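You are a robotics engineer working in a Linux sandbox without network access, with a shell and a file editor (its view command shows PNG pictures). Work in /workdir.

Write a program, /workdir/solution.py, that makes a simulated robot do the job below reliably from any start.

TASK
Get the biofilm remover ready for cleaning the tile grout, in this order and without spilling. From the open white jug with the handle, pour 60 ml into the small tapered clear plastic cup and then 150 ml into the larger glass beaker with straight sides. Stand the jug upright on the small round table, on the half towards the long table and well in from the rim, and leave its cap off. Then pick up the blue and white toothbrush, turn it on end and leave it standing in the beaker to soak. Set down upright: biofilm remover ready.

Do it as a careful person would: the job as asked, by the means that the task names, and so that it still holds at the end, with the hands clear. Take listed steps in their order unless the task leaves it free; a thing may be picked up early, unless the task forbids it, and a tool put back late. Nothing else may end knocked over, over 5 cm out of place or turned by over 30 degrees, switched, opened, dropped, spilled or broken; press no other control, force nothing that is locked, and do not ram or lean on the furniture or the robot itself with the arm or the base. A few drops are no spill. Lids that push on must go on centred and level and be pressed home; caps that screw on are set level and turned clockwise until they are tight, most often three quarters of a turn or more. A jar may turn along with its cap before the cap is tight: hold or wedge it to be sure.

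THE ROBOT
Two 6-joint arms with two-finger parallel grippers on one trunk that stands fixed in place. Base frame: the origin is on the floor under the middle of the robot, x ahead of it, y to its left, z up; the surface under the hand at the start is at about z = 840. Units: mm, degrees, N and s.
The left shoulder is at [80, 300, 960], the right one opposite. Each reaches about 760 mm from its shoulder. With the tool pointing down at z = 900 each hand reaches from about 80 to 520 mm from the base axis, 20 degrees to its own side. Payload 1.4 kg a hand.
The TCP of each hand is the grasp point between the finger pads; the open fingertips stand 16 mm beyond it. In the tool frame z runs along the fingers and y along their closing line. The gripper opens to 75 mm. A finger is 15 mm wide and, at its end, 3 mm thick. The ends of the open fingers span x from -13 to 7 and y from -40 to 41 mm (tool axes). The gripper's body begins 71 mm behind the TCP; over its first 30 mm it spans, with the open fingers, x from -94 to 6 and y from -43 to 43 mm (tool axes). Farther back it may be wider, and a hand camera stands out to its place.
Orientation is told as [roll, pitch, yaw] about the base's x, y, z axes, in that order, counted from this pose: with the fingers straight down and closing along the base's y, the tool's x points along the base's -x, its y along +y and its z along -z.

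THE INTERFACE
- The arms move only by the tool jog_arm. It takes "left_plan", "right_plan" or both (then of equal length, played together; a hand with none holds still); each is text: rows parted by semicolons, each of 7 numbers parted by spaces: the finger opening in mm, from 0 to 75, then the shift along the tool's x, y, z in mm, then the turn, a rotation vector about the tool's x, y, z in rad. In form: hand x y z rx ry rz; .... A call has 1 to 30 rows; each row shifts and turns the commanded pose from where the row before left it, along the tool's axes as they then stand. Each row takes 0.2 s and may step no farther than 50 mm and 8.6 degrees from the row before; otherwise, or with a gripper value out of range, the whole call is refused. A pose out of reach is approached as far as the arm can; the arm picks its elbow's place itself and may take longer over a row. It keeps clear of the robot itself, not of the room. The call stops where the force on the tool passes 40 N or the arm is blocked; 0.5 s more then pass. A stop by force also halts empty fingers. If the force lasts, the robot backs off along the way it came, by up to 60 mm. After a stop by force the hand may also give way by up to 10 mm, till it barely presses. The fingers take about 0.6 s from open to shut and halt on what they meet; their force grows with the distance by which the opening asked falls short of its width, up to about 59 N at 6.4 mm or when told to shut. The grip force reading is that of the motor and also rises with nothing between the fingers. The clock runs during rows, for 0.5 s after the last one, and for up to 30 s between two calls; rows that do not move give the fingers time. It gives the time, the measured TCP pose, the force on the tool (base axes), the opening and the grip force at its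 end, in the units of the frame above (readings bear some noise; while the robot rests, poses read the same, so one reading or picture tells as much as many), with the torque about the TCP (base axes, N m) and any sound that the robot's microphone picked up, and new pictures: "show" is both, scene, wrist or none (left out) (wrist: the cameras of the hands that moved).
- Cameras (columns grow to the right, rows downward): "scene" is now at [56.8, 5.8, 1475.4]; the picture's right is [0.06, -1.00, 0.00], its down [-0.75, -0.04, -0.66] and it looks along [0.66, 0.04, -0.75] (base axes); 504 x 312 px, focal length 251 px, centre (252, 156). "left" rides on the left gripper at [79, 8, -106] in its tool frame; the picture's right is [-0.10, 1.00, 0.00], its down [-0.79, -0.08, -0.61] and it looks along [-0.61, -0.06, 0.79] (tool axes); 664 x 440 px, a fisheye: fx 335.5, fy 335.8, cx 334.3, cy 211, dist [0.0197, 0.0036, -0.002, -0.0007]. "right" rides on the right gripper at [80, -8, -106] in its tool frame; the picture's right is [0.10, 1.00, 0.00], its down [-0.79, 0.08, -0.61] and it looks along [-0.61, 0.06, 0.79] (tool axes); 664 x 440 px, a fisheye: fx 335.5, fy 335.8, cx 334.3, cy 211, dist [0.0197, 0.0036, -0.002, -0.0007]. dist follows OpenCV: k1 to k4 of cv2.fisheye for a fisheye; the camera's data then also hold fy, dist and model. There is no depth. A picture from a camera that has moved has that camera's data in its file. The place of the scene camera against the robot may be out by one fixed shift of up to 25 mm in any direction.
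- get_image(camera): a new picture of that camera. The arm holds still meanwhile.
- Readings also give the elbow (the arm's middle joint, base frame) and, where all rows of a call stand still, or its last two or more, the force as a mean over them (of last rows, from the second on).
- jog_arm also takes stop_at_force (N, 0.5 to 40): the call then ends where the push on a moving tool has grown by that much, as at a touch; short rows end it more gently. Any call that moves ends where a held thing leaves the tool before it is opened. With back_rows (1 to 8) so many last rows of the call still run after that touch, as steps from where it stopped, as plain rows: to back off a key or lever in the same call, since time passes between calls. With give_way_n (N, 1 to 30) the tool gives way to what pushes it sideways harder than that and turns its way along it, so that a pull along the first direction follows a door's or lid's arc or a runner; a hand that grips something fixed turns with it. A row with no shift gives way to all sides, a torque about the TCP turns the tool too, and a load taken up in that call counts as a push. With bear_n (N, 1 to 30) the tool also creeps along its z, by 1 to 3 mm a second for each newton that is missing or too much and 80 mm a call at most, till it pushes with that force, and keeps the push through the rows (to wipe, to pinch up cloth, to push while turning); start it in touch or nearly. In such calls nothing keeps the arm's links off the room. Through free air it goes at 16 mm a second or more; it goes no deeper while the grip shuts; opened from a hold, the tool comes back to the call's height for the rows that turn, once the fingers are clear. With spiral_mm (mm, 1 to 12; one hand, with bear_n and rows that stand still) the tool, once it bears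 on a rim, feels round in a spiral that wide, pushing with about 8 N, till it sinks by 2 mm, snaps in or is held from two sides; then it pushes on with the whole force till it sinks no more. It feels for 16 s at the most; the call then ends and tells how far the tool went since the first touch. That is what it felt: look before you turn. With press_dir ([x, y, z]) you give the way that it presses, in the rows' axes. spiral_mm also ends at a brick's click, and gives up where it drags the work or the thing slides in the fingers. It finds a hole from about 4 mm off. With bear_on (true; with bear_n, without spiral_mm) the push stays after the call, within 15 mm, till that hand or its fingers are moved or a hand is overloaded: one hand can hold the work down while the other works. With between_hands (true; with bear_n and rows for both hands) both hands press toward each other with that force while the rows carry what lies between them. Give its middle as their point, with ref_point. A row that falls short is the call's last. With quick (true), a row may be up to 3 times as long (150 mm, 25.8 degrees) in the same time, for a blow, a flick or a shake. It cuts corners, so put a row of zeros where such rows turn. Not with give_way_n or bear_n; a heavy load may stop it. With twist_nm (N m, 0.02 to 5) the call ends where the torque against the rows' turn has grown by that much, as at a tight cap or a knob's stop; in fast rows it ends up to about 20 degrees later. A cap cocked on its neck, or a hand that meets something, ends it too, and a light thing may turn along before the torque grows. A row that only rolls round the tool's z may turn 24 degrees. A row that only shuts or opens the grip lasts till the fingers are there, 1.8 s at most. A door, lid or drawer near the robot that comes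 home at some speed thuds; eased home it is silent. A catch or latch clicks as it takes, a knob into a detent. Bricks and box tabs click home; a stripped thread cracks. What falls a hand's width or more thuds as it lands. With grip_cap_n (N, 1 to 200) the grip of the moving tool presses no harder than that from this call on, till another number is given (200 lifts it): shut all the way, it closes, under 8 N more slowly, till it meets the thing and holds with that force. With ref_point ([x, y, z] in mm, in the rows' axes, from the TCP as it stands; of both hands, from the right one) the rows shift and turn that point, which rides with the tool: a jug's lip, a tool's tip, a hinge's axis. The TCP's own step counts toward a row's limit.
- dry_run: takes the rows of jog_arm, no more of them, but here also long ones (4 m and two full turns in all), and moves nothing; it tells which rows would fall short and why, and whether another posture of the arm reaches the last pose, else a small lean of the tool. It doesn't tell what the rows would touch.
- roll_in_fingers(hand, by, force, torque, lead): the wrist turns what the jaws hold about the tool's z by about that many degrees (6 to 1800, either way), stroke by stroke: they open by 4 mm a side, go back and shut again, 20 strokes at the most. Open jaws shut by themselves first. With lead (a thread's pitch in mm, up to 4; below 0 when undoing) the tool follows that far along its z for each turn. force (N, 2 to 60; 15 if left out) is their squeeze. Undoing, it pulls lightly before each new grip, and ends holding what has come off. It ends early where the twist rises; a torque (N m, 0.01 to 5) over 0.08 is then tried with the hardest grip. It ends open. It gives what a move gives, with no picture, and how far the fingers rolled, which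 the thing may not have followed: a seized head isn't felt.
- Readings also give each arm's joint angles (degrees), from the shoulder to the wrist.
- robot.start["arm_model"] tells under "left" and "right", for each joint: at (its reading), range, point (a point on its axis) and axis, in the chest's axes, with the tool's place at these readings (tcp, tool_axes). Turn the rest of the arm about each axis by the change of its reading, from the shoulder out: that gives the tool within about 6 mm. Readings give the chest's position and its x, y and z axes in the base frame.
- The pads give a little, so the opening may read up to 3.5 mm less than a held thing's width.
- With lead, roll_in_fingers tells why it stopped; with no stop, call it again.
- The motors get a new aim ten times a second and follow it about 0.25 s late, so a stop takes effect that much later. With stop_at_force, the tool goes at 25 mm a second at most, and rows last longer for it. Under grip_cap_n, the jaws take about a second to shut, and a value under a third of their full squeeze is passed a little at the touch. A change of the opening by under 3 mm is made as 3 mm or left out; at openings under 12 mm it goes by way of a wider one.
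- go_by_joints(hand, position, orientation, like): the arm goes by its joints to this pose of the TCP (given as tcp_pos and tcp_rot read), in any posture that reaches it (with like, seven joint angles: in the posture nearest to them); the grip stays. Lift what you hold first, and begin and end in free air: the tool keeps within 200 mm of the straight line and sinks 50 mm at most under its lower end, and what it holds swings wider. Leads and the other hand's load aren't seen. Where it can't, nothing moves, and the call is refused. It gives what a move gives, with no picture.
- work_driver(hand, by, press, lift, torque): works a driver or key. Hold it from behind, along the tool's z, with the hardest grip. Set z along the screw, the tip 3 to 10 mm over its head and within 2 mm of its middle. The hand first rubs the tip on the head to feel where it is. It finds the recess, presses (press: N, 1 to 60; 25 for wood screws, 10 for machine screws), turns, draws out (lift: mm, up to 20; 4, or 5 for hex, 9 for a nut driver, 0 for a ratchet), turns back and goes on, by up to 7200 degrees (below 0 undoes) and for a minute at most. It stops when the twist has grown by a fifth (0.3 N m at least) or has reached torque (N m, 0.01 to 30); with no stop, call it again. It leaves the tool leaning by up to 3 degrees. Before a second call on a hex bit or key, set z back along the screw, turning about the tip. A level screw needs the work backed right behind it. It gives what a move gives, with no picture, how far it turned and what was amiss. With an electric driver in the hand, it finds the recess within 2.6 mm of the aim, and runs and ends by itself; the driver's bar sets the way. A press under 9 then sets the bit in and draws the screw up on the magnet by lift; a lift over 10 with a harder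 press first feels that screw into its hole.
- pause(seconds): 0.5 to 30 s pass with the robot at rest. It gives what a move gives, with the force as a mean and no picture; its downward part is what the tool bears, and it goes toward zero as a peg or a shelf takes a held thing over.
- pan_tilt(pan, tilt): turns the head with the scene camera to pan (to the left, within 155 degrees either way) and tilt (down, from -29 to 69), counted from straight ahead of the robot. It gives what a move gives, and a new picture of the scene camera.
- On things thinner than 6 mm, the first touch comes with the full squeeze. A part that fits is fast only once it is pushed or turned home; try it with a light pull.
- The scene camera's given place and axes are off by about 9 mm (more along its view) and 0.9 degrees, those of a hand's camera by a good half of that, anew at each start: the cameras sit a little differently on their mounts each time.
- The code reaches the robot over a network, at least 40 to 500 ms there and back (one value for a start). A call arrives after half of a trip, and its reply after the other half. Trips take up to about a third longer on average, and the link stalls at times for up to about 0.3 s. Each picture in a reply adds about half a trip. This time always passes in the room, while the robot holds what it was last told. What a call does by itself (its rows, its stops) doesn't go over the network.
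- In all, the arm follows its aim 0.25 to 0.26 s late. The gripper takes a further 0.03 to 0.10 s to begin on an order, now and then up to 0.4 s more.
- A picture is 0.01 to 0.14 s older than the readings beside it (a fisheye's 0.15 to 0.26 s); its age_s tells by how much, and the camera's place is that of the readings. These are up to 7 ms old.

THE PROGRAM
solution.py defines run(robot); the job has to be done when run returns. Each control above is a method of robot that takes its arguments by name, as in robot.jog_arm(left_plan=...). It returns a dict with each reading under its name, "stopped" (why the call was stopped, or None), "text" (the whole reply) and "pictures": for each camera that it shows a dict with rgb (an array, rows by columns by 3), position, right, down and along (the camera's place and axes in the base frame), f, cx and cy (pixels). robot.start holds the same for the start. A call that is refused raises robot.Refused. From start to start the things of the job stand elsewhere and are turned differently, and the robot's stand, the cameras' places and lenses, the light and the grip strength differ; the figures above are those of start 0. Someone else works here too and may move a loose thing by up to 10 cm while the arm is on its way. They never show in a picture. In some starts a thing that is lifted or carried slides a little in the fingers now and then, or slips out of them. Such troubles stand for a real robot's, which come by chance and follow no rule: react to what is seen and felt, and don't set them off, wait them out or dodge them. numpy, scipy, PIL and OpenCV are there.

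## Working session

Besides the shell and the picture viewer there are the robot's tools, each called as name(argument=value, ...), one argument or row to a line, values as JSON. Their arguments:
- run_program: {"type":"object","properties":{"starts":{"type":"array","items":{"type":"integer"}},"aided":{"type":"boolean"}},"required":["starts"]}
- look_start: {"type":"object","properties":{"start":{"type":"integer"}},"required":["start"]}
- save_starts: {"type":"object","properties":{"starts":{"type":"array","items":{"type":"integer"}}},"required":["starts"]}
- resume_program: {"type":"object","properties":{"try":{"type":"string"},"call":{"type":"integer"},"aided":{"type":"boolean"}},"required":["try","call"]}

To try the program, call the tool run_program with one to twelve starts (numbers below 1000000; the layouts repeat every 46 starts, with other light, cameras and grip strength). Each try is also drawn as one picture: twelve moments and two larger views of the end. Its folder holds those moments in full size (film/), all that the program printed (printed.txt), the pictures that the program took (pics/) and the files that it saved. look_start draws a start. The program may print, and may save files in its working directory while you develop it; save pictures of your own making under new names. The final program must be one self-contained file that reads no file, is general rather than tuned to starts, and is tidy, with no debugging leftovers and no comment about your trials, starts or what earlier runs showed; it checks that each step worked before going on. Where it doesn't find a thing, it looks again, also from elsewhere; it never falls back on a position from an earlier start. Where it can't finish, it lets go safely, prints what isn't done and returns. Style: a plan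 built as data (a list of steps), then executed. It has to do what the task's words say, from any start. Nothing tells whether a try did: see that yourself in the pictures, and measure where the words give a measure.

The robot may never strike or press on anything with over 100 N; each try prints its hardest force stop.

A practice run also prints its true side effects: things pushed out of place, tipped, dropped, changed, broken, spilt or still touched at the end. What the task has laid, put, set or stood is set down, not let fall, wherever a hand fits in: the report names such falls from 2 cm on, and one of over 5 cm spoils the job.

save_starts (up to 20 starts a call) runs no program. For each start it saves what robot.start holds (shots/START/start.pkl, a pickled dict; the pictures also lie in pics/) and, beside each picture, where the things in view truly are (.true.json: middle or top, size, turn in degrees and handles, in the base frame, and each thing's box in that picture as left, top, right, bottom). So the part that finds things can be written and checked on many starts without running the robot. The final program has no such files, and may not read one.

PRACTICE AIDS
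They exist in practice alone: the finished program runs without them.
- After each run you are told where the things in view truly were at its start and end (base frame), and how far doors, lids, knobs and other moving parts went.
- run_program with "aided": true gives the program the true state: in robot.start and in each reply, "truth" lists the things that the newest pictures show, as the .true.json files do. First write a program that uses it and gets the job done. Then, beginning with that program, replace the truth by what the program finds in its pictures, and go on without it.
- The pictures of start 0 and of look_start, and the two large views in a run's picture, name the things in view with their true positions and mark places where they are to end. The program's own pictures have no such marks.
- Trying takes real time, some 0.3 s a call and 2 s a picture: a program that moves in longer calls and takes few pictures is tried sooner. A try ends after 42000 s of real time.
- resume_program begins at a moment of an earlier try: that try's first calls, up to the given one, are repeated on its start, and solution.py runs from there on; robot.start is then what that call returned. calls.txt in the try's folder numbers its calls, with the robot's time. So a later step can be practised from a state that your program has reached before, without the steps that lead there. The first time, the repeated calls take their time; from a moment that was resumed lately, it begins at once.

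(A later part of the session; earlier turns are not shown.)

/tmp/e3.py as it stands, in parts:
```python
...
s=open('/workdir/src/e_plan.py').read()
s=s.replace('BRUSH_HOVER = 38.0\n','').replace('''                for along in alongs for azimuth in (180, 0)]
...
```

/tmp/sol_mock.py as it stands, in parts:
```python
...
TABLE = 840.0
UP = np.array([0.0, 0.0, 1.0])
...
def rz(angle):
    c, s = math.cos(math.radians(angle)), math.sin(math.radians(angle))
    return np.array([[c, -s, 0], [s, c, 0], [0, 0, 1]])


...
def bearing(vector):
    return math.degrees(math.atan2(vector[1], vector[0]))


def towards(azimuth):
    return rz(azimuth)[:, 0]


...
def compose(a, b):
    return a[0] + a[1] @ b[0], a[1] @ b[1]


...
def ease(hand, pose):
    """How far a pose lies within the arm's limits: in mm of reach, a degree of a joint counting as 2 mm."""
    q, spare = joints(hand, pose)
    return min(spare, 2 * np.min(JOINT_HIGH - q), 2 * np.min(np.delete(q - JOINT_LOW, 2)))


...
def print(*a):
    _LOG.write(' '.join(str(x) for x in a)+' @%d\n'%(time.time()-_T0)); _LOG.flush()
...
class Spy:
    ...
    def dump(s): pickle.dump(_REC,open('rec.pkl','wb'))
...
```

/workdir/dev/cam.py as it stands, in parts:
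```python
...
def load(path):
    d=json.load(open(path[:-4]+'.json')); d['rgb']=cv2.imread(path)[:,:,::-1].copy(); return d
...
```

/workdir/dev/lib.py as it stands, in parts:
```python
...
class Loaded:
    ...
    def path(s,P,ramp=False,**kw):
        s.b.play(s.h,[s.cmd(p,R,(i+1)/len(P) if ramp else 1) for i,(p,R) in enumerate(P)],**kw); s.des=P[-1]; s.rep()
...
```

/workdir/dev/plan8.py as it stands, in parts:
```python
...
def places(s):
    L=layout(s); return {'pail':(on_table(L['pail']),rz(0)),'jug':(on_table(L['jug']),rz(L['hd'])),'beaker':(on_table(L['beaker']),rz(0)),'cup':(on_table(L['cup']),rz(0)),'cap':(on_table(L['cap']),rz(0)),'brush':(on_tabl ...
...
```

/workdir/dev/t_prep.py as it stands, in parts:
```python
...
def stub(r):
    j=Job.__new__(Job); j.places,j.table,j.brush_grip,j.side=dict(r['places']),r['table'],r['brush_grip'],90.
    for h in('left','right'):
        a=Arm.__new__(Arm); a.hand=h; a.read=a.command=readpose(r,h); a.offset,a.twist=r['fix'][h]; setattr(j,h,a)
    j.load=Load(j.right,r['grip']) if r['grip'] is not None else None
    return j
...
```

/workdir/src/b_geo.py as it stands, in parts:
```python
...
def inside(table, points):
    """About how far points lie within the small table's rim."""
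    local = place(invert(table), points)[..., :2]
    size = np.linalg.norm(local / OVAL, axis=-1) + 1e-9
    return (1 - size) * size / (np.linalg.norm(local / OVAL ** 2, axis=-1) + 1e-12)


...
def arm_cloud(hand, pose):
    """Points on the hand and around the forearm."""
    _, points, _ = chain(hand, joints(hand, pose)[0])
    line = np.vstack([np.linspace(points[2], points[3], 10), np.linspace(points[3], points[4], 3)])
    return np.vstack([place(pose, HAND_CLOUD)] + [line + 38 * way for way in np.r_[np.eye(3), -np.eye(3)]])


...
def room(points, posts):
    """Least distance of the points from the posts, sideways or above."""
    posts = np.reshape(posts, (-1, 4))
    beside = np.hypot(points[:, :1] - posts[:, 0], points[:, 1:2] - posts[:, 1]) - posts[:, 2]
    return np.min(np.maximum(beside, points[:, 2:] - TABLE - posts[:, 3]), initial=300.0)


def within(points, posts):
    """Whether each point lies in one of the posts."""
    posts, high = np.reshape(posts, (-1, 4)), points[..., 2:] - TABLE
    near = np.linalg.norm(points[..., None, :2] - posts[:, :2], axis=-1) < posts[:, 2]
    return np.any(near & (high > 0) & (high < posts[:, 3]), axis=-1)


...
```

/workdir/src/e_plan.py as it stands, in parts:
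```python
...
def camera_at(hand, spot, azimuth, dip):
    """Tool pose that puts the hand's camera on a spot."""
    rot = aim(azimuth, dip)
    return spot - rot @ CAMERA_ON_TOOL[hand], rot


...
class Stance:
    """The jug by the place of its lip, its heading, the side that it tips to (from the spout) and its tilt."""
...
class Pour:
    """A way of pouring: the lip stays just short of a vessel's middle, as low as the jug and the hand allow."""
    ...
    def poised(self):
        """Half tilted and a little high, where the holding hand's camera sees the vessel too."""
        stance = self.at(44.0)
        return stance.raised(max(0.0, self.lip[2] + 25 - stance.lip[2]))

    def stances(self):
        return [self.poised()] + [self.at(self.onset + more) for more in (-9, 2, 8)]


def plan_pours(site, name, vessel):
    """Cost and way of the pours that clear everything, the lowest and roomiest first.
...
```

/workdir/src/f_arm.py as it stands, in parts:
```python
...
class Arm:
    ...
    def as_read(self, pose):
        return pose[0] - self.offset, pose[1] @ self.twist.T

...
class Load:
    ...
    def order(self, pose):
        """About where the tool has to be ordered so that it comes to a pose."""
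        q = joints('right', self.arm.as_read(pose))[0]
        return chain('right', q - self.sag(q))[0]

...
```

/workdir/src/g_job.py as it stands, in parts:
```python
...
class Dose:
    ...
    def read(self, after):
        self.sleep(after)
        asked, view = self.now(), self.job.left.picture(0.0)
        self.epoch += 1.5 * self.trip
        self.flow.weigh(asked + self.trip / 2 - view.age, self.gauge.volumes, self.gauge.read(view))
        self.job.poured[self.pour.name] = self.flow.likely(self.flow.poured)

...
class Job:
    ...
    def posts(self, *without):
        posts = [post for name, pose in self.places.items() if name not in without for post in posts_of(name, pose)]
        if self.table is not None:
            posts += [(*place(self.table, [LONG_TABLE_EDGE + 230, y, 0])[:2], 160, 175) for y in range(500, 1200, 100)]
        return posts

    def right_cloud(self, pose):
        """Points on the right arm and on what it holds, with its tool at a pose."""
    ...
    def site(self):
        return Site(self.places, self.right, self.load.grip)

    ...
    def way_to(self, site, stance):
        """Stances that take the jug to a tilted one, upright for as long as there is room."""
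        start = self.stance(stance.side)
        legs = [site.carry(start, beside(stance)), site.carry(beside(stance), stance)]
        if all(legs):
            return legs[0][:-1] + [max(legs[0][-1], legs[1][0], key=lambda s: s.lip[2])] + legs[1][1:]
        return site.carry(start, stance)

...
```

View /workdir/dev/g.png

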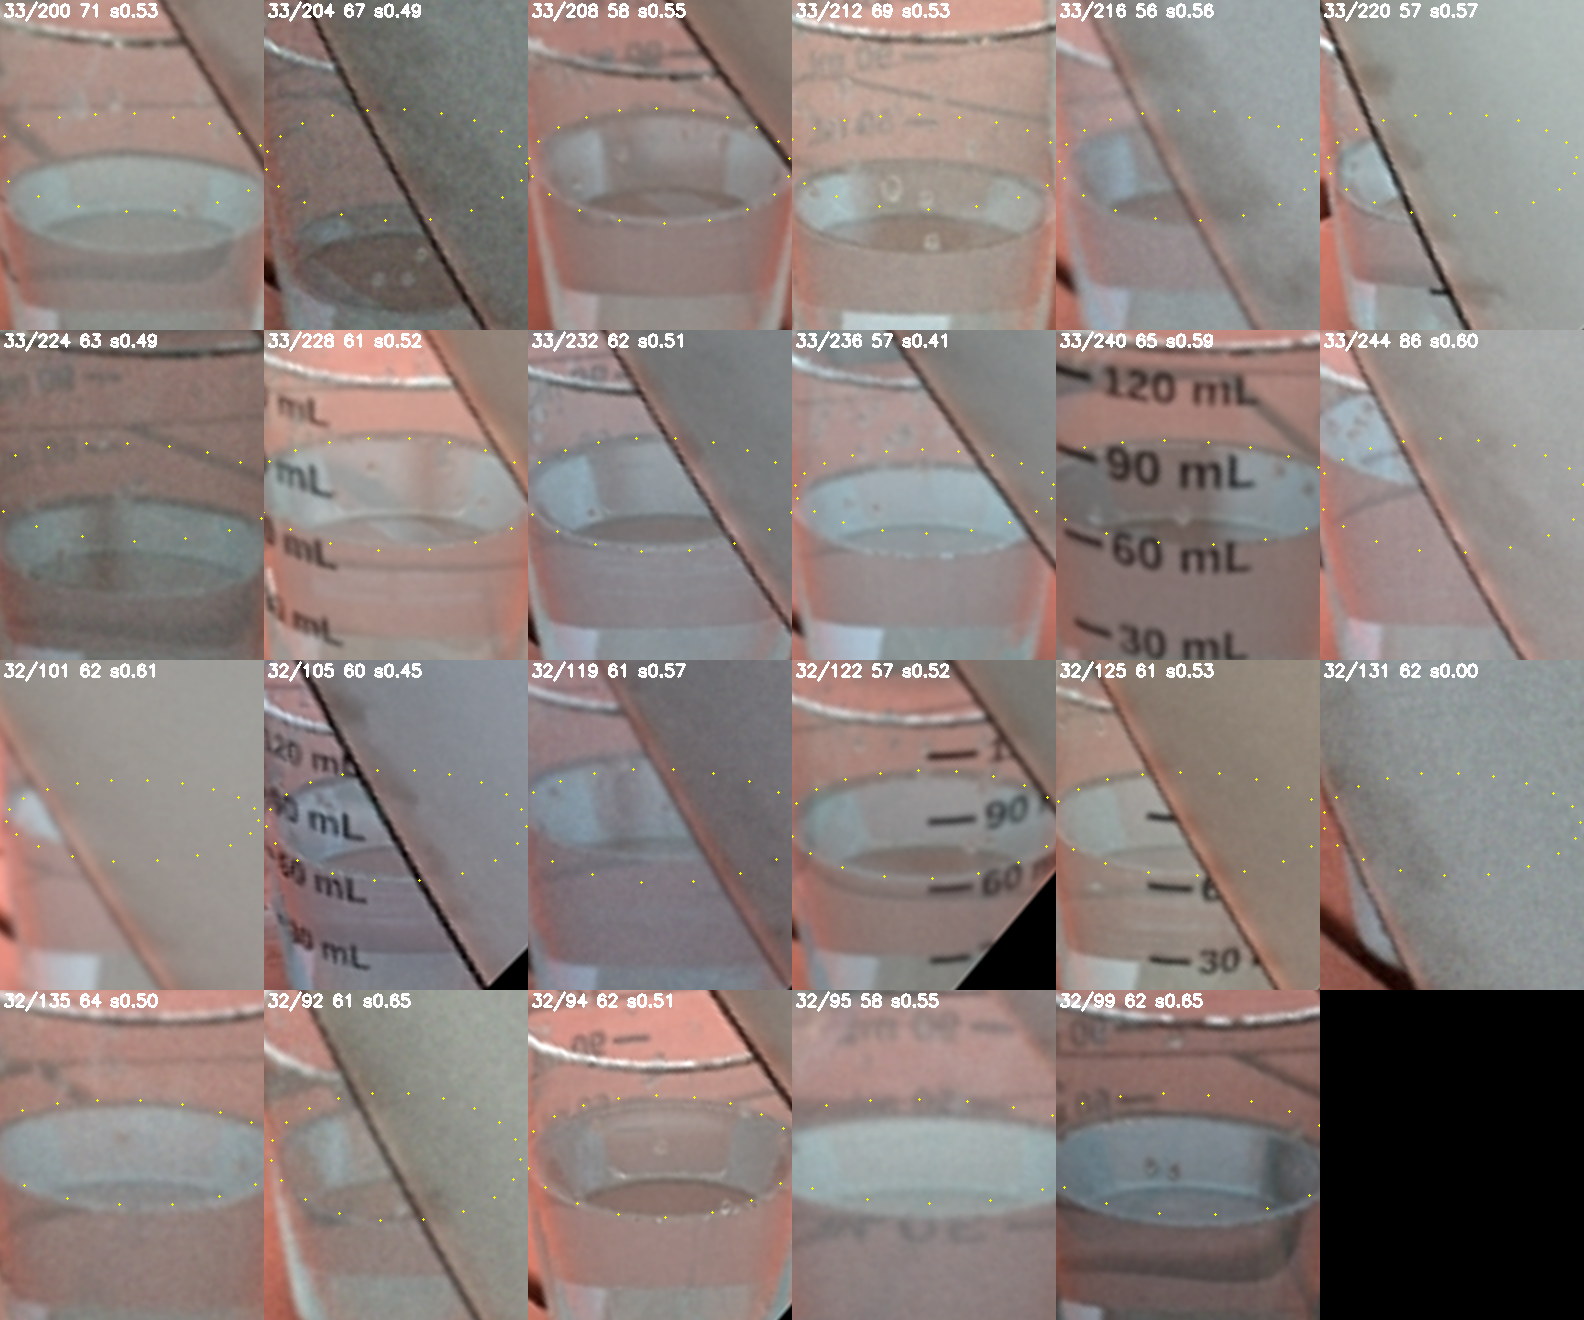

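```bash
cd /workdir
cat > dev/t_watch2.py <<'E'
exec(open('/workdir/dev/t_prep.py').read().split("if __name__")[0])
def cases(pats):
  for d in sorted(sum([glob.glob('/workdir/runs/'+a) for a in pats],[])):
    R=pickle.load(open(d+'/rec.pkl','rb')); seen=-99; k=0
    for i,r in enumerate(R):
        if r.get('call')=='pause' and 'watch' in r['stack'] and r.get('grip') is not None and k==0:
            k+=1; j=stub(r); name='cup'; site=j.site(); ps=plan_pours(site,name,j.places[name][0])
            pour,way=next((p for p in ((pour,j.way_to(site,pour.poised())) for _,pour in ps[:20]) if p[1]),(None,None))
            if pour is None: continue
            yield dict(run=os.path.basename(d),r={k:v for k,v in r.items()},spot=pour.spot,heading=pour.heading,side=pour.side,way=[vars(s) for s in way])
if __name__=='__main__':
    out=list(cases(sys.argv[2:])); pickle.dump(out,open(sys.argv[1],'wb')); print(len(out))
E
(python3 dev/t_watch2.py /tmp/wc1.pkl '033*' '030*' '029*' &  python3 dev/t_watch2.py /tmp/wc2.pkl '032*' '031*' '028*'; wait); grep -h "WATCH cup" runs/032*/log.txt runs/033*/log.txt | sed 's/.*## //; s/cpu.*//'; cat src/b_geo.py; sed -n 95,163p src/a_kin.py
```

```text
24
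36
WATCH cup az 135 dist 326 high 188 
WATCH cup az 130 dist 320 high 165 
WATCH cup az 129 dist 333 high 208 
WATCH cup az 125 dist 317 high 146 
WATCH cup az 126 dist 313 high 165 
WATCH cup az 129 dist 334 high 183 
WATCH cup az 130 dist 338 high 187 
WATCH cup az 135 dist 342 high 214 
WATCH cup az 145 dist 330 high 209 
WATCH cup az 120 dist 292 high 146 
WATCH cup az 134 dist 363 high 194 
WATCH cup az 152 dist 346 high 212 
WATCH cup az 139 dist 318 high 211 
WATCH cup az 124 dist 264 high 134 
WATCH cup az 119 dist 297 high 134 
WATCH cup az 139 dist 315 high 215 
WATCH cup az 110 dist 329 high 124 
WATCH cup az 125 dist 362 high 218 
WATCH cup az 121 dist 385 high 157 
WATCH cup az 135 dist 313 high 168 
WATCH cup az 125 dist 295 high 214 
WATCH cup az 125 dist 279 high 145 
WATCH cup az 135 dist 373 high 193 
WATCH cup az 135 dist 345 high 183 
WATCH cup az 121 dist 232 high 166 
WATCH cup az 120 dist 334 high 122 


# ---------------------------------------------------------------- shapes

def block(x, y, z, step=16.0):
    axes = [np.linspace(a, b, int(abs(b - a) / step) + 2) for a, b in (x, y, z)]
    return np.stack(np.meshgrid(*axes), -1).reshape(-1, 3)


def ring(radius, z, x=0.0, count=16):
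    angle = (np.arange(count) + 0.5) * 2 * np.pi / count
    return np.c_[x + radius * np.cos(angle), radius * np.sin(angle), np.full(count, float(z))]


def rounded(inset, z, count=16):
    """The jug's section, a rectangle with round corners, so far inside its full size."""
    corner = 15.0 - inset / 2
    points = ring(corner, z, count=count)
    return points + np.sign(points) * [63.5 - inset - corner, 31.7 - inset - corner, 0]


# The small table's frame lies in the middle of its oval top, with x towards the long table.
OVAL = np.array([345.0, 250.0])
LONG_TABLE_EDGE = 260.0


def inside(table, points):
    """About how far points lie within the small table's rim."""
    local = place(invert(table), points)[..., :2]
    size = np.linalg.norm(local / OVAL, axis=-1) + 1e-9
    return (1 - size) * size / (np.linalg.norm(local / OVAL ** 2, axis=-1) + 1e-12)


# The jug's frame stands in the middle of its foot, with x towards the spout.
NECK = np.array([39.4, 0.0, 196.0])
NECK_RADIUS = 17.9
JUG_BODY = np.vstack([rounded(0, z) for z in np.linspace(0, 135, 10)])
JUG_CLOUD = np.vstack([JUG_BODY] + [block((-32, 32), (y, y), (0, 135)) for y in (-32, 32)]
                      + [ring(r, z, NECK[0]) for r, z in ((23, 160), (NECK_RADIUS, 175), (NECK_RADIUS, 196))]
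                      + [block((-60, 12), (-8, 8), (150, 190))])
JUG_MASS_CENTRE = np.array([0.0, 0.0, 55.0])
JUG_FOOT = JUG_CLOUD[JUG_CLOUD[:, 2] == 0]
BRUSH_TIP = np.array([95.0, 0.0, 4.0])
BRUSH_CLOUD = np.c_[np.linspace(-95, 95, 12), np.zeros(12), np.full(12, 5.0)]
HAND_BODY = np.vstack([block((-94, 7), (-44, 44), (-101, -71), 24), block((-78, -10), (-34, 34), (-240, -101), 24),
                       block((7, 60), (-12, 12), (-118, -98), 24), block((60, 100), (-22, 22), (-126, -90), 24)])
WIDE_OPEN, NECK_OPENING, BRUSH_OPENING = 75.0, 52.0, 38.0


def hand_cloud(opening):
    """Points on the fingers, the gripper's body and its camera, in the tool's frame."""
    fingers = [[x, side * (opening / 2 + 3 + 19 * t), 16 - 87 * t] for t in np.linspace(0, 1, 7)
               for x in np.linspace(-13 - 81 * t, 7, 6) for side in (-1, 1)]
    return np.vstack([fingers, HAND_BODY])


HAND_CLOUD = hand_cloud(62.0)


def arm_cloud(hand, pose):
    """Points on the hand and around the forearm."""
    _, points, _ = chain(hand, joints(hand, pose)[0])
    line = np.vstack([np.linspace(points[2], points[3], 10), np.linspace(points[3], points[4], 3)])
    return np.vstack([place(pose, HAND_CLOUD)] + [line + 38 * way for way in np.r_[np.eye(3), -np.eye(3)]])


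def lift(points, posts, beside, above):
    """How far points have to rise to be well above the table and the posts (x, y, radius, height) near them."""
    below = np.zeros(len(points))
    for x, y, radius, height in posts:
        near = (points[:, 0] - x) ** 2 + (points[:, 1] - y) ** 2 < (radius + beside) ** 2
        below[near] = np.maximum(below[near], height)
    return np.max(TABLE + below + above - points[:, 2])


def room(points, posts):
    """Least distance of the points from the posts, sideways or above."""
    posts = np.reshape(posts, (-1, 4))
    beside = np.hypot(points[:, :1] - posts[:, 0], points[:, 1:2] - posts[:, 1]) - posts[:, 2]
    return np.min(np.maximum(beside, points[:, 2:] - TABLE - posts[:, 3]), initial=300.0)


def within(points, posts):
    """Whether each point lies in one of the posts."""
    posts, high = np.reshape(posts, (-1, 4)), points[..., 2:] - TABLE
    near = np.linalg.norm(points[..., None, :2] - posts[:, :2], axis=-1) < posts[:, 2]
    return np.any(near & (high > 0) & (high < posts[:, 3]), axis=-1)


def shifted(pose, by):
    return pose[0] + by, pose[1]


def backed(pose, distance):
    return shifted(pose, -distance * pose[1][:, 2])


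def heading_of(pose):
    return bearing(pose[1][:, 0])


def flat_on_table(pose):
    return on_table(pose[0]), rz(heading_of(pose))


def radial(point):
    """Azimuth of a point as seen from the right shoulder."""
    return bearing(point[:2] - ARM_BASE['right'][:2])


def drawn_in(pose):
    """A pose of the right hand, drawn level towards the shoulder so far that the elbow keeps a little bend."""
    for _ in range(3):
        q, spare = joints('right', pose)
        pose = shifted(pose, -max(0.0, 3 - spare) * towards(q[0]))
    return pose
    return -a[1].T @ a[0], a[1].T


def place(pose, points):
    return pose[0] + np.asarray(points, float) @ pose[1].T


def blend(a, b, share):
    return a[0] + share * (b[0] - a[0]), a[1] @ turn(share * turn_of(a[1].T @ b[1]))


def chain(hand, q):
    """Tool pose, and a point on each joint's axis with its direction."""
    yaw = rz(q[0])
    shoulder = ARM_BASE[hand] + SHOULDER * yaw[:, 0]
    elbow = shoulder + UPPER_ARM * (yaw @ ry(q[1]))[:, 2]
    wrist = elbow + FOREARM * (yaw @ ry(q[1] + q[2] - ELBOW_OFFSET))[:, 2]
    link = yaw @ ry(q[1] + q[2] + q[3])
    centre = wrist + WRIST * link[:, 2]
    rot = link @ rx(q[4]) @ rz(q[5])
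    points = np.array([ARM_BASE[hand], shoulder, elbow, wrist, centre, centre])
    axes = np.array([UP, yaw[:, 1], yaw[:, 1], yaw[:, 1], link[:, 0], rot[:, 2]])
    return (centre + rot @ WRIST_TO_TCP, rot), points, axes


def joints(hand, pose):
    """Joint angles for a tool pose, and the reach that is left to spare."""
    centre = pose[0] - pose[1] @ WRIST_TO_TCP - ARM_BASE[hand]
    yaw = bearing(centre)
    m = rz(-yaw) @ pose[1]
    slope = math.degrees(math.atan2(m[0, 2], m[2, 2]))
    slope += 360 * (slope < -60)
    out = math.hypot(centre[0], centre[1]) - SHOULDER - WRIST * math.sin(math.radians(slope))
    high = centre[2] - WRIST * math.cos(math.radians(slope))
    span = math.hypot(out, high)
    bend = math.acos(min(1.0, max(-1.0, (span ** 2 - UPPER_ARM ** 2 - FOREARM ** 2) / (2 * UPPER_ARM * FOREARM))))
    lean = math.degrees(math.atan2(out, high)
                        - math.atan2(FOREARM * math.sin(bend), UPPER_ARM + FOREARM * math.cos(bend)))
    elbow = math.degrees(bend) + ELBOW_OFFSET
    swing = math.degrees(math.asin(min(1.0, max(-1.0, -m[1, 2]))))
    roll = math.degrees(math.atan2(m[1, 0], m[1, 1]))
    return np.array([yaw, lean, elbow, slope - lean - elbow, swing, roll]), UPPER_ARM + FOREARM - span


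def ease(hand, pose):
    """How far a pose lies within the arm's limits: in mm of reach, a degree of a joint counting as 2 mm."""
    q, spare = joints(hand, pose)
    return min(spare, 2 * np.min(JOINT_HIGH - q), 2 * np.min(np.delete(q - JOINT_LOW, 2)))


def within_reach(hand, pose, spare):
    """A pose, or the one next to it by the joints that has so much ease."""
    if ease(hand, pose) >= spare:
        return pose
    q = joints(hand, pose)[0]
    bend = max(0.0, ELBOW_OFFSET + 2 * math.degrees(math.acos(1 - spare / (UPPER_ARM + FOREARM))) - q[2])
    return chain(hand, np.clip(q + bend * np.array([0, -0.5, 1, -0.5, 0, 0]), JOINT_LOW + spare / 2, JOINT_HIGH - spare / 2))[0]


def gap(a, b):
    """How far apart two poses are, in mm and in degrees."""
    return np.array([np.linalg.norm(b[0] - a[0]), np.linalg.norm(turn_of(a[1].T @ b[1]))])


def give(hand, q, centre_of_mass):
    """Degrees by which each joint yields to one newton hanging at a point of the tool."""
    pose, points, axes = chain(hand, q)
    torque = np.sum(axes * np.cross(place(pose, centre_of_mass) - points, -UP), axis=1) / 1000
    return np.degrees(torque / STIFFNESS)
```

```bash
cd /workdir; cat > dev/t_watch3.py <<'E'
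exec(open('/workdir/dev/t_prep.py').read().split("if __name__")[0])
def setup(c):
    j=stub(c['r']); site=j.site(); pour=Pour(site,'cup',c['spot'],c['heading'],c['side']); way=[Stance(**s) for s in c['way']]
    poses=[compose(s.pose(),site.grip) for s in pour.stances()+way]
    busy=np.vstack([j.right_cloud(p) for p in poses+[j.right.pose]]); ordered=np.vstack([arm_cloud('right',j.load.order(p)) for p in poses])
    pouring=np.vstack([j.right_cloud(p) for p in poses[1:4]])
    return j,pour,poses,busy,ordered,pouring
CASES=pickle.load(open('/tmp/wc1.pkl','rb'))+pickle.load(open('/tmp/wc2.pkl','rb'))
def quality(eye,foot,others,table):
    az=bearing(eye-foot)
    marks=foot+np.array([[-math.sqrt(23**2-y*y),y,z] for y in(-18,-9,0,9,18) for z in(20,32,44)])@rz(az).T
    t=np.linspace(.1,1,28)[:,None]; front=within(eye+(marks-eye)[:,None]*t,[(x,y,r+4,h+4) for x,y,r,h in others]).any(1).mean()
    g=marks+(marks-eye)*((marks[:,2:]-TABLE)/(eye[2]-marks[:,2:]))
    back=(within(marks[:,None]+(g-marks)[:,None]*t,others).any(1)|(inside(table,g)<0)).mean()
    return front,back
if __name__=='__main__':
  for c in CASES:
    if len(sys.argv)>1 and not any(a in c['run'] for a in sys.argv[1:]): continue
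    j,pour,poses,busy,ordered,pouring=setup(c); foot=j.places['cup'][0]; posts=j.posts(); others=j.posts('cup'); arm=j.left
    print(c['run'],'cup',foot[:2].round(),'beaker az %.0f d %.0f'%(bearing(j.places['beaker'][0]-foot),np.linalg.norm(j.places['beaker'][0]-foot)),'pail az %.0f d %.0f'%(bearing(j.places['pail'][0]-foot),np.linalg.norm(j.places['pail'][0]-foot)),'side',c['side'],'head %.0f'%c['heading'])
    tree,orders,pt=cKDTree(busy),cKDTree(ordered),cKDTree(pouring)
    for height in (135,175,215,255,300):
        row=''
        for az in range(100,185,10):
            cell='      --       '
            for distance in range(150,480,12):
                eye=foot+distance*towards(az)+height*UP; dip=math.degrees(math.atan2(height,distance-30))+7
                pose=next((p for p in (camera_at('left',eye,az+180+k,dip) for k in (0,-7,7)) if ease('left',arm.as_read(p))>12),None)
                if pose is None: continue
                cloud=arm_cloud('left',pose); why='p'*(room(cloud,posts)<=25)+'b'*(tree.query(cloud,distance_upper_bound=45)[0].min()<=40)+'P'*(pt.query(cloud,distance_upper_bound=45)[0].min()<=40)+'o'*(orders.query(arm_cloud('left',arm.as_read(pose)),distance_upper_bound=45)[0].min()<=24)
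                if why: 
                    if '--' in cell: cell='%-15s'%('  %d %s'%(distance,why))
                    continue
                f,b=quality(eye,foot,others,j.table); rays=np.linspace(eye,foot+35*UP,24)[2:18]
                cell='%-15s'%('%d f%.0f b%.0f %s%s'%(distance,10*f,10*b,'H'*(pt.query(rays)[0].min()<15),'h'*(tree.query(rays)[0].min()<15))); break
            row+=cell
        print('  h',height,row)
E
python3 dev/t_watch3.py 033_start200 033_start204 033_start212 033_start224 033_start244 033_start208
```

```text
033_start200 cup [ 697. -124.] beaker az 130 d 111 pail az -51 d 205 side 75 head 9
Traceback (most recent call last):
  File "/workdir/dev/t_watch3.py", line 30, in <module>
    cloud=arm_cloud('left',pose); why='p'*(room(cloud,posts)<=25)+'b'*(tree.query(cloud,distance_upper_bound=45)[0].min()<=40)+'P'*(pt.query(cloud,distance_upper_bound=45)[0].min()<=40)+'o'*(orders.query(arm_cloud('left',arm.as_read(pose)),distance_upper_bound=45)[0].min()<=24)
                                      ~~~^^~~~~~~~~~~~~~~~~~~~~~~
TypeError: can't multiply sequence by non-int of type 'numpy.bool'
```

```bash
cd /workdir; python3 - <<'E'
import re
s=open('dev/t_watch3.py').read()
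s=re.sub(r"('[pbPoHh]')\*\(",r"\1*bool(",s)
open('dev/t_watch3.py','w').write(s)
E
python3 dev/t_watch3.py 033_start200 033_start204 033_start212 033_start224 033_start244 033_start208
```

```text
033_start200 cup [ 697. -124.] beaker az 130 d 111 pail az -51 d 205 side 75 head 9
  h 135       --       330 f6 b6      282 f10 b7     282 f10 b7     318 f10 b7     390 f6 b7      462 f0 b4        282 bPo        330 bPo      
  h 175       --       378 f6 b5      318 f10 b5     294 f10 b5     306 f10 b5     402 f6 b6      462 f0 b4        318 bPo        378 bPo      
  h 215       --       450 f6 b5      354 f10 b3     330 f10 b3     318 f10 b3     402 f6 b3      462 f0 b2 Hh     354 bPo        450 bPo      
  h 255       --             --       402 f9 b3      366 f8 b3      342 f7 b1      402 f5 b2      462 f0 b1 Hh     402 bPo            --       
  h 300       --             --       474 f9 b3      414 f7 b2      390 f5 b1      390 f2 b0      450 f0 b0 Hh     474 bP             --       
033_start204 cup [731. -48.] beaker az 141 d 140 pail az -58 d 178 side 65 head 3
  h 135       --         462 p        306 f0 b10     330 f10 b10    390 f10 b9     450 f10 b9     462 f4 b6        258 pbPo       294 bPo      
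  h 175       --             --       354 f2 b9      330 f10 b8     390 f10 b9     462 f10 b9     474 f4 b5        294 bPo        330 bPo      
  h 215       --             --       402 f1 b8      342 f4 b7      402 f10 b7     462 f10 b7     474 f4 b4        330 bPo        366 bPo      
  h 255       --             --             --       390 f4 b7      390 f7 b6      450 f7 b5      474 f3 b3        366 bPo        426 bPo      
  h 300       --             --             --       450 f1 b6      402 f0 b5      450 f2 b5      474 f1 b3 Hh     426 bPo            --       
033_start208 cup [702. -81.] beaker az 129 d 122 pail az -49 d 191 side 75 head 7
  h 135       --       366 f6 b9      294 f10 b7     306 f10 b8     330 f10 b9     438 f4 b9        258 pbPo       270 bPo        294 bPo      
  h 175       --             --       330 f10 b7     294 f10 b7     330 f10 b7     438 f4 b7        282 bPo        306 bPo        342 bPo      
  h 215       --             --       378 f10 b6     330 f10 b5     318 f7 b5      426 f4 b6        318 bPo        342 bPo        390 bPo      
  h 255       --             --       450 f9 b6      378 f7 b5      354 f5 b3      414 f3 b5        354 bPo        378 bPo        450 bPo      
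  h 300       --             --             --       438 f7 b4      402 f3 b3      390 f1 b2        402 bPo        438 bo             --       
033_start212 cup [711. -88.] beaker az 124 d 151 pail az -44 d 162 side 90 head -21
  h 135       --       378 f6 b10     318 f10 b10    390 f10 b10    462 f4 b10 Hh    258 pbPo       270 bPo        282 bPo        318 bPo      
  h 175       --         474 p        342 f10 b9     390 f10 b10    474 f4 b10 Hh  474 f0 b10 Hh    294 bPo        318 bPo        366 bPo      
  h 215       --             --       390 f7 b9      390 f7 b10     474 f4 b10     474 f0 b10 Hh    330 bPo        354 bPo        426 bPo      
  h 255       --             --       450 f7 b9      390 f3 b9      462 f2 b10     474 f0 b9 Hh     366 bPo        402 bPo            --       
  h 300       --             --             --       438 f0 b9      450 f0 b9 Hh   474 f0 b9 Hh     414 bo         462 bo             --       
033_start224 cup [685.  20.] beaker az 126 d 115 pail az -46 d 201 side 90 head -3
  h 135       --       294 f8 b6      270 f10 b6     294 f10 b7     318 f10 b7     426 f2 b9      450 f0 b8 Hh   474 f0 b3 Hh     222 bPo      
  h 175       --             --       282 f10 b4     306 f10 b5     330 f10 b6     426 f2 b7      462 f0 b6 Hh   474 f0 b3 Hh     258 bPo      
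  h 215       --             --       330 f10 b3     294 f7 b3      318 f7 b3      426 f2 b5      462 f0 b4 Hh   462 f0 b1 Hh     294 bPo      
  h 255       --             --       402 f9 b3      330 f7 b2      318 f4 b2      426 f2 b3      450 f0 b2 Hh   462 f0 b1 Hh     342 bo       
  h 300       --             --             --       390 f5 b2      342 f1 b0      414 f1 b2      438 f0 b1 Hh   450 f0 b0 Hh     402 bo       
033_start244 cup [769. -82.] beaker az 141 d 130 pail az -58 d 189 side 65 head 5
  h 135       --             --       354 f2 b10     330 f10 b9     366 f10 b9     450 f10 b9     462 f4 b3        306 bPo        342 bPo      
  h 175       --             --       402 f4 b8      342 f10 b7     366 f10 b6     462 f10 b6     474 f4 b3        342 bPo        390 bPo      
  h 215       --             --       462 f4 b7      390 f9 b7      354 f10 b5     462 f10 b5     474 f4 b3        378 bPo        450 bPo      
  h 255       --             --             --       426 f7 b6      390 f7 b4      450 f7 b4      474 f3 b1        426 bPo            --       
  h 300       --             --             --             --       450 f5 b3      438 f4 b2 Hh   462 f2 b1 Hh         --             --       
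```

```bash
cd /workdir; sed -n 1,94p src/a_kin.py; sed -n 1,175p src/d_things.py
```

```text
"""Doses the biofilm remover into the cup and the beaker, stands the jug back and puts the toothbrush in to soak.

Lengths are in mm, angles in degrees, poses are (position, rotation matrix) in the robot's base frame.
"""
import contextlib
import math
import time

import cv2
import numpy as np
from scipy.ndimage import gaussian_filter1d, median_filter
from scipy.optimize import least_squares
from scipy.spatial import cKDTree
from scipy.spatial.transform import Rotation


class Trouble(Exception):
    """A step could not be done."""


# ---------------------------------------------------------------- kinematics

TABLE = 840.0
UP = np.array([0.0, 0.0, 1.0])
FINGERS_DOWN = np.diag([-1.0, 1.0, -1.0])
ARM_BASE = {'left': np.array([60.0, 300.0, 960.0]), 'right': np.array([60.0, -300.0, 960.0])}
SHOULDER, UPPER_ARM, FOREARM, ELBOW_OFFSET, WRIST = 20.0, 264.0, 252.2, 13.77, 74.0
WRIST_TO_TCP = np.array([44.0, 0.0, 166.3])
JOINT_LOW = np.array([-148.0, -88.0, 15.0, -88.0, -88.0, -118.0])
JOINT_HIGH = np.array([148.0, 118.0, 175.0, 88.0, 88.0, 118.0])
STIFFNESS = np.array([80.0, 80.0, 80.0, 10.0, 10.0, 10.0])
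CAMERA_ON_TOOL = {'left': np.array([79.0, 8.0, -106.0]), 'right': np.array([80.0, -8.0, -106.0])}


def rx(angle):
    c, s = math.cos(math.radians(angle)), math.sin(math.radians(angle))
    return np.array([[1, 0, 0], [0, c, -s], [0, s, c]])


def ry(angle):
    c, s = math.cos(math.radians(angle)), math.sin(math.radians(angle))
    return np.array([[c, 0, s], [0, 1, 0], [-s, 0, c]])


def rz(angle):
    c, s = math.cos(math.radians(angle)), math.sin(math.radians(angle))
    return np.array([[c, -s, 0], [s, c, 0], [0, 0, 1]])


def turn(vector):
    return Rotation.from_rotvec(np.radians(vector)).as_matrix()


def turn_of(matrix):
    return np.degrees(Rotation.from_matrix(matrix).as_rotvec())


def wrap(angle):
    return (angle + 180.0) % 360.0 - 180.0


def bearing(vector):
    return math.degrees(math.atan2(vector[1], vector[0]))


def towards(azimuth):
    return rz(azimuth)[:, 0]


def on_table(xy, height=0.0):
    return np.array([xy[0], xy[1], TABLE + height])


def aim(azimuth, dip):
    """Tool rotation with the fingers along an azimuth, dipped below level, closing horizontally."""
    return rz(azimuth) @ ry(dip - 90) @ FINGERS_DOWN


def from_angles(roll, pitch, yaw):
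    return rz(yaw) @ ry(pitch) @ rx(roll) @ FINGERS_DOWN


def angles_of(rot):
    """Roll, pitch and yaw of a tool rotation; sound also where the fingers are level."""
    m = rot @ FINGERS_DOWN
    yaw, pitch = bearing(m[:, 0]), math.degrees(math.atan2(-m[2, 0], math.hypot(m[0, 0], m[1, 0])))
    return [bearing((ry(-pitch) @ rz(-yaw) @ m)[1:, 1]), pitch, yaw]


def compose(a, b):
    return a[0] + a[1] @ b[0], a[1] @ b[1]


def invert(a):


# ---------------------------------------------------------------- the things and how they look

def tube(path, radius, step=7.0):
    """Samples (point, direction, radius) along a line of points."""
    path, samples = np.array(path, float), []
    for a, b in zip(path, path[1:]):
        count = max(1, round(np.linalg.norm(b - a) / step))
        samples += [np.r_[a + (b - a) * (k + 0.5) / count, unit(b - a), radius] for k in range(count)]
    return np.array(samples)


def loop(points, step=7.0):
    """Samples (point, direction) round a closed line."""
    return tube(np.vstack([points, points[:1]]), 0.0, step)[:, :6]


def flanks(samples, eye):
    """The two edges that a tube shows to an eye, as samples and their outward normals."""
    normals = unit(np.cross(samples[:, 3:6], samples[:, :3] - eye))
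    normals = np.vstack([normals, -normals])
    samples = np.vstack([samples, samples])
    return np.hstack([samples[:, :3] + normals * samples[:, 6:], samples[:, 3:6]]), normals


def cone_sides(eye, x, low, high, step=7.0):
    """The two side edges of an upright round thing between two (radius, z)."""
    off = eye[:2] - [x, 0]
    slope = (high[0] - low[0]) / (high[1] - low[1])
    spread = math.degrees(math.acos(np.clip((low[0] + slope * (eye[2] - low[1])) / np.linalg.norm(off), -1, 1)))
    ways = [towards(bearing(off) + side * spread) for side in (-1, 1)]
    return np.vstack([tube([r * way + [x, 0, z] for r, z in (low, high)], 0.0, step) for way in ways])[:, :6]


def facing(samples, eye):
    """Those samples of an anticlockwise level loop that are on the near side."""
    return samples[np.sum(np.cross(samples[:, 3:6], UP) * (eye - samples[:, :3]), axis=1) > 0]


def silhouette(parts, eye, step=9.0):
    """Samples (point, direction) along the outer edge that convex parts, together, show to an eye."""
    ahead = parts[0].mean(0) - eye
    aside = unit(np.cross(UP, ahead))
    axes = np.array([aside, np.cross(unit(ahead), aside), unit(ahead)]).T

    def flat(points):
        local = (points - eye) @ axes
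        return (local[:, :2] / np.maximum(local[:, 2:], 5.0) * np.linalg.norm(ahead)).astype(np.float32)

    hulls = [part[cv2.convexHull(flat(part), returnPoints=False)[:, 0]] for part in parts]
    hulls, samples = [np.vstack([hull, hull[:1]]) for hull in hulls], []
    for hull in hulls:
        run = np.r_[0, np.cumsum(np.linalg.norm(np.diff(flat(hull), axis=0), axis=1))]
        before, after = (np.array([np.interp(np.arange(1, run[-1] - 1, step) + off, run, axis) for axis in hull.T]).T
                         for off in (-0.5, 0.5))
        points, free = (before + after) / 2, np.ones(len(before), bool)
        for corners in (flat(other) for other in hulls if other is not hull):
            sides, offs = unit(np.diff(corners, axis=0)), flat(points)[:, None] - corners[:-1]
            free &= np.any(sides[:, 0] * offs[..., 1] - sides[:, 1] * offs[..., 0] < -0.3, axis=1)
        samples.append(np.c_[points, unit(after - before)][free])
    return np.vstack(samples)


class Thing:
    """A shape: its edges and colour marks as an eye sees them, and the posts (x, radius, height) that bound it."""
    round, coloured, posts, sure, weight, step = True, False, (), 0.3, 1.0, 7.0

    def outline(self, eye):
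        return np.zeros((0, 6))

    def marks(self, eye):
        return []


class Vessel(Thing):
    """A clear round vessel; its rim and foot both show all round."""
    sure, step = 0.2, 4.0

    def __init__(self, foot, rim, height, wall, floor):
        self.foot, self.radius, self.height, self.wall, self.floor = foot, rim, height, wall, floor
        self.rim, self.base = loop(ring(rim, height, count=32)), loop(ring(foot, 1.0, count=20))
        self.posts = [(0, rim + 1.5, height)]

    def outline(self, eye):
        sides = cone_sides(eye, 0, (self.foot, 2), (self.radius - 0.8, self.height - 2), 4.5)
        return np.vstack([self.rim, self.base, sides])

    def marks(self, eye):
        return [('red', np.vstack([ring(self.foot / 2, 0, count=4), [[0, 0, self.height / 3]]]), -0.15)]

    def inner(self, z):
        return self.foot + (self.radius - 0.8 - self.foot) * z / self.height - self.wall

    def volume(self, z):
        low, high = self.inner(self.floor), self.inner(z)
        return np.pi * (z - self.floor) * (low * low + low * high + high * high) / 3000


class Pail(Thing):
    posts, sure, step = [(0, 116, 190)], 0.42, 12.0
    lid, base = loop(ring(106, 188.5, count=48), 14), loop(ring(89, 1, count=40), 14)
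    bands = np.vstack([loop(ring(radius, z, count=48), 14) for radius, z in ((106, 156), (102, 137))])

    def outline(self, eye):
        top = self.lid if eye[2] > 210 else facing(self.lid, eye)
        return np.vstack([top, facing(self.bands, eye), facing(self.base, eye),
                          cone_sides(eye, 0, (90, 4), (99, 128), 10)])

    def marks(self, eye):
        return [('pale', np.vstack([ring(90, 182), ring(80, 110), ring(75, 15)]), 0.3)]

    def room(self, points):
        """Least distance from the tapering pail of points in its frame."""
        radius = np.interp(points[:, 2], [0, 125, 150], [90, 100, 108])
        return np.min(np.maximum(np.hypot(points[:, 0], points[:, 1]) - radius, points[:, 2] - 190))


class Cap(Thing):
    posts, sure, weight = [(0, 22, 22)], 0.35, 0.5

    def marks(self, eye):
        return [('yellow', np.vstack([ring(17, 21), ring(8, 21)]), 0.7), ('yellow', ring(32, 16), -0.7)]


class Jug(Thing):
    round, posts, sure, step = False, [(-34, 37, 190), (0, 34, 190), (34, 37, 196)], 0.55, 12.0
    mouth = loop(ring(NECK_RADIUS - 1.5, NECK[2], NECK[0], 20))
    label = loop(np.array([(-54, 31.2, 31), (54, 31.2, 31), (54, 31.2, 73), (-54, 31.2, 73)]), 12)
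    solid = np.vstack([rounded(6, z)[::2] for z in (12, 70, 135)] + [ring(9, 182, NECK[0], 6)])

    def __init__(self):
        profile = ((6.3, 0), (1.8, 1.8), (0, 6.3), (0, 132.5), (0.8, 137.3), (3.1, 141.6), (6.7, 144.7), (11, 146.4))
        body = np.vstack([rounded(inset, z, 32) for inset, z in profile] + [ring(21.6, 166.7, NECK[0], 24)])
        neck = np.vstack([ring(NECK_RADIUS, z, NECK[0], 32) for z in (164, NECK[2])])
        joint = np.vstack([ring(radius, side * y) for radius, y in ((7.1, 8.6), (4.6, 10.6)) for side in (-1, 1)])
        handle = [(-54.3, 0, 140), (-53.3, 0, 175), (-44.7, 0, 183.4), (-5, 0, 183.4), (10, 0, 165)]
        self.parts = [body, neck] + [np.vstack([joint[:, [0, 2, 1]] + end for end in ends])
                                     for ends in zip(handle, handle[1:])]

    def outline(self, eye):
        parts = [silhouette(self.parts, eye)]
        if eye[2] - NECK[2] > 0.12 * np.linalg.norm(eye):
            parts.append(self.mouth)
        if eye[1] - 32 > 0.25 * np.linalg.norm(eye):
            parts.append(self.label)
        return np.vstack(parts)

    def marks(self, eye):
        side = 32 * np.sign(eye[1])
        label = [('green', block((-45, 45), (side, side), (38, 64), 30), 0.1 * np.sign(side))]
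        return [('red', self.solid, -0.5), ('pale', self.solid, 0.25)] + label * int(abs(eye[1]) > 32 + 0.3 * abs(eye[0]))


def along_brush(start, end, height):
    return block((start, end), (0, 0), (height, height), 4)[::4]


class Brush(Thing):
    """The toothbrush's frame lies on the table under its middle, with x towards the head."""
    round, coloured, posts, sure, weight = False, True, [(x, 11, 17) for x in range(-85, 86, 17)], 1.15, 0.35
    shaft = np.vstack([tube([(-88, 0, 4.5), (-10, 0, 4.5)], 6.3), tube([(10, 0, 3.5), (60, 0, 3.5)], 3.8)])

    def outline(self, eye):
        return flanks(self.shaft, eye)[0]

    def marks(self, eye):
        white = np.vstack([along_brush(-92, -76, 7), along_brush(3, 19, 7)])
        return [('blue', along_brush(-71, -2, 7), 1.2), ('blue', white, -0.6), ('red', along_brush(25, 90, 7), -0.3),
                ('blue', block((-60, -10), (-17, 17), (2, 2), 40), -0.8)]


class HeldBrush(Thing):
    """The toothbrush as it hangs from the fingers, which hide the middle of its blue grip."""
    round, coloured, sure = False, True, 0.9
```

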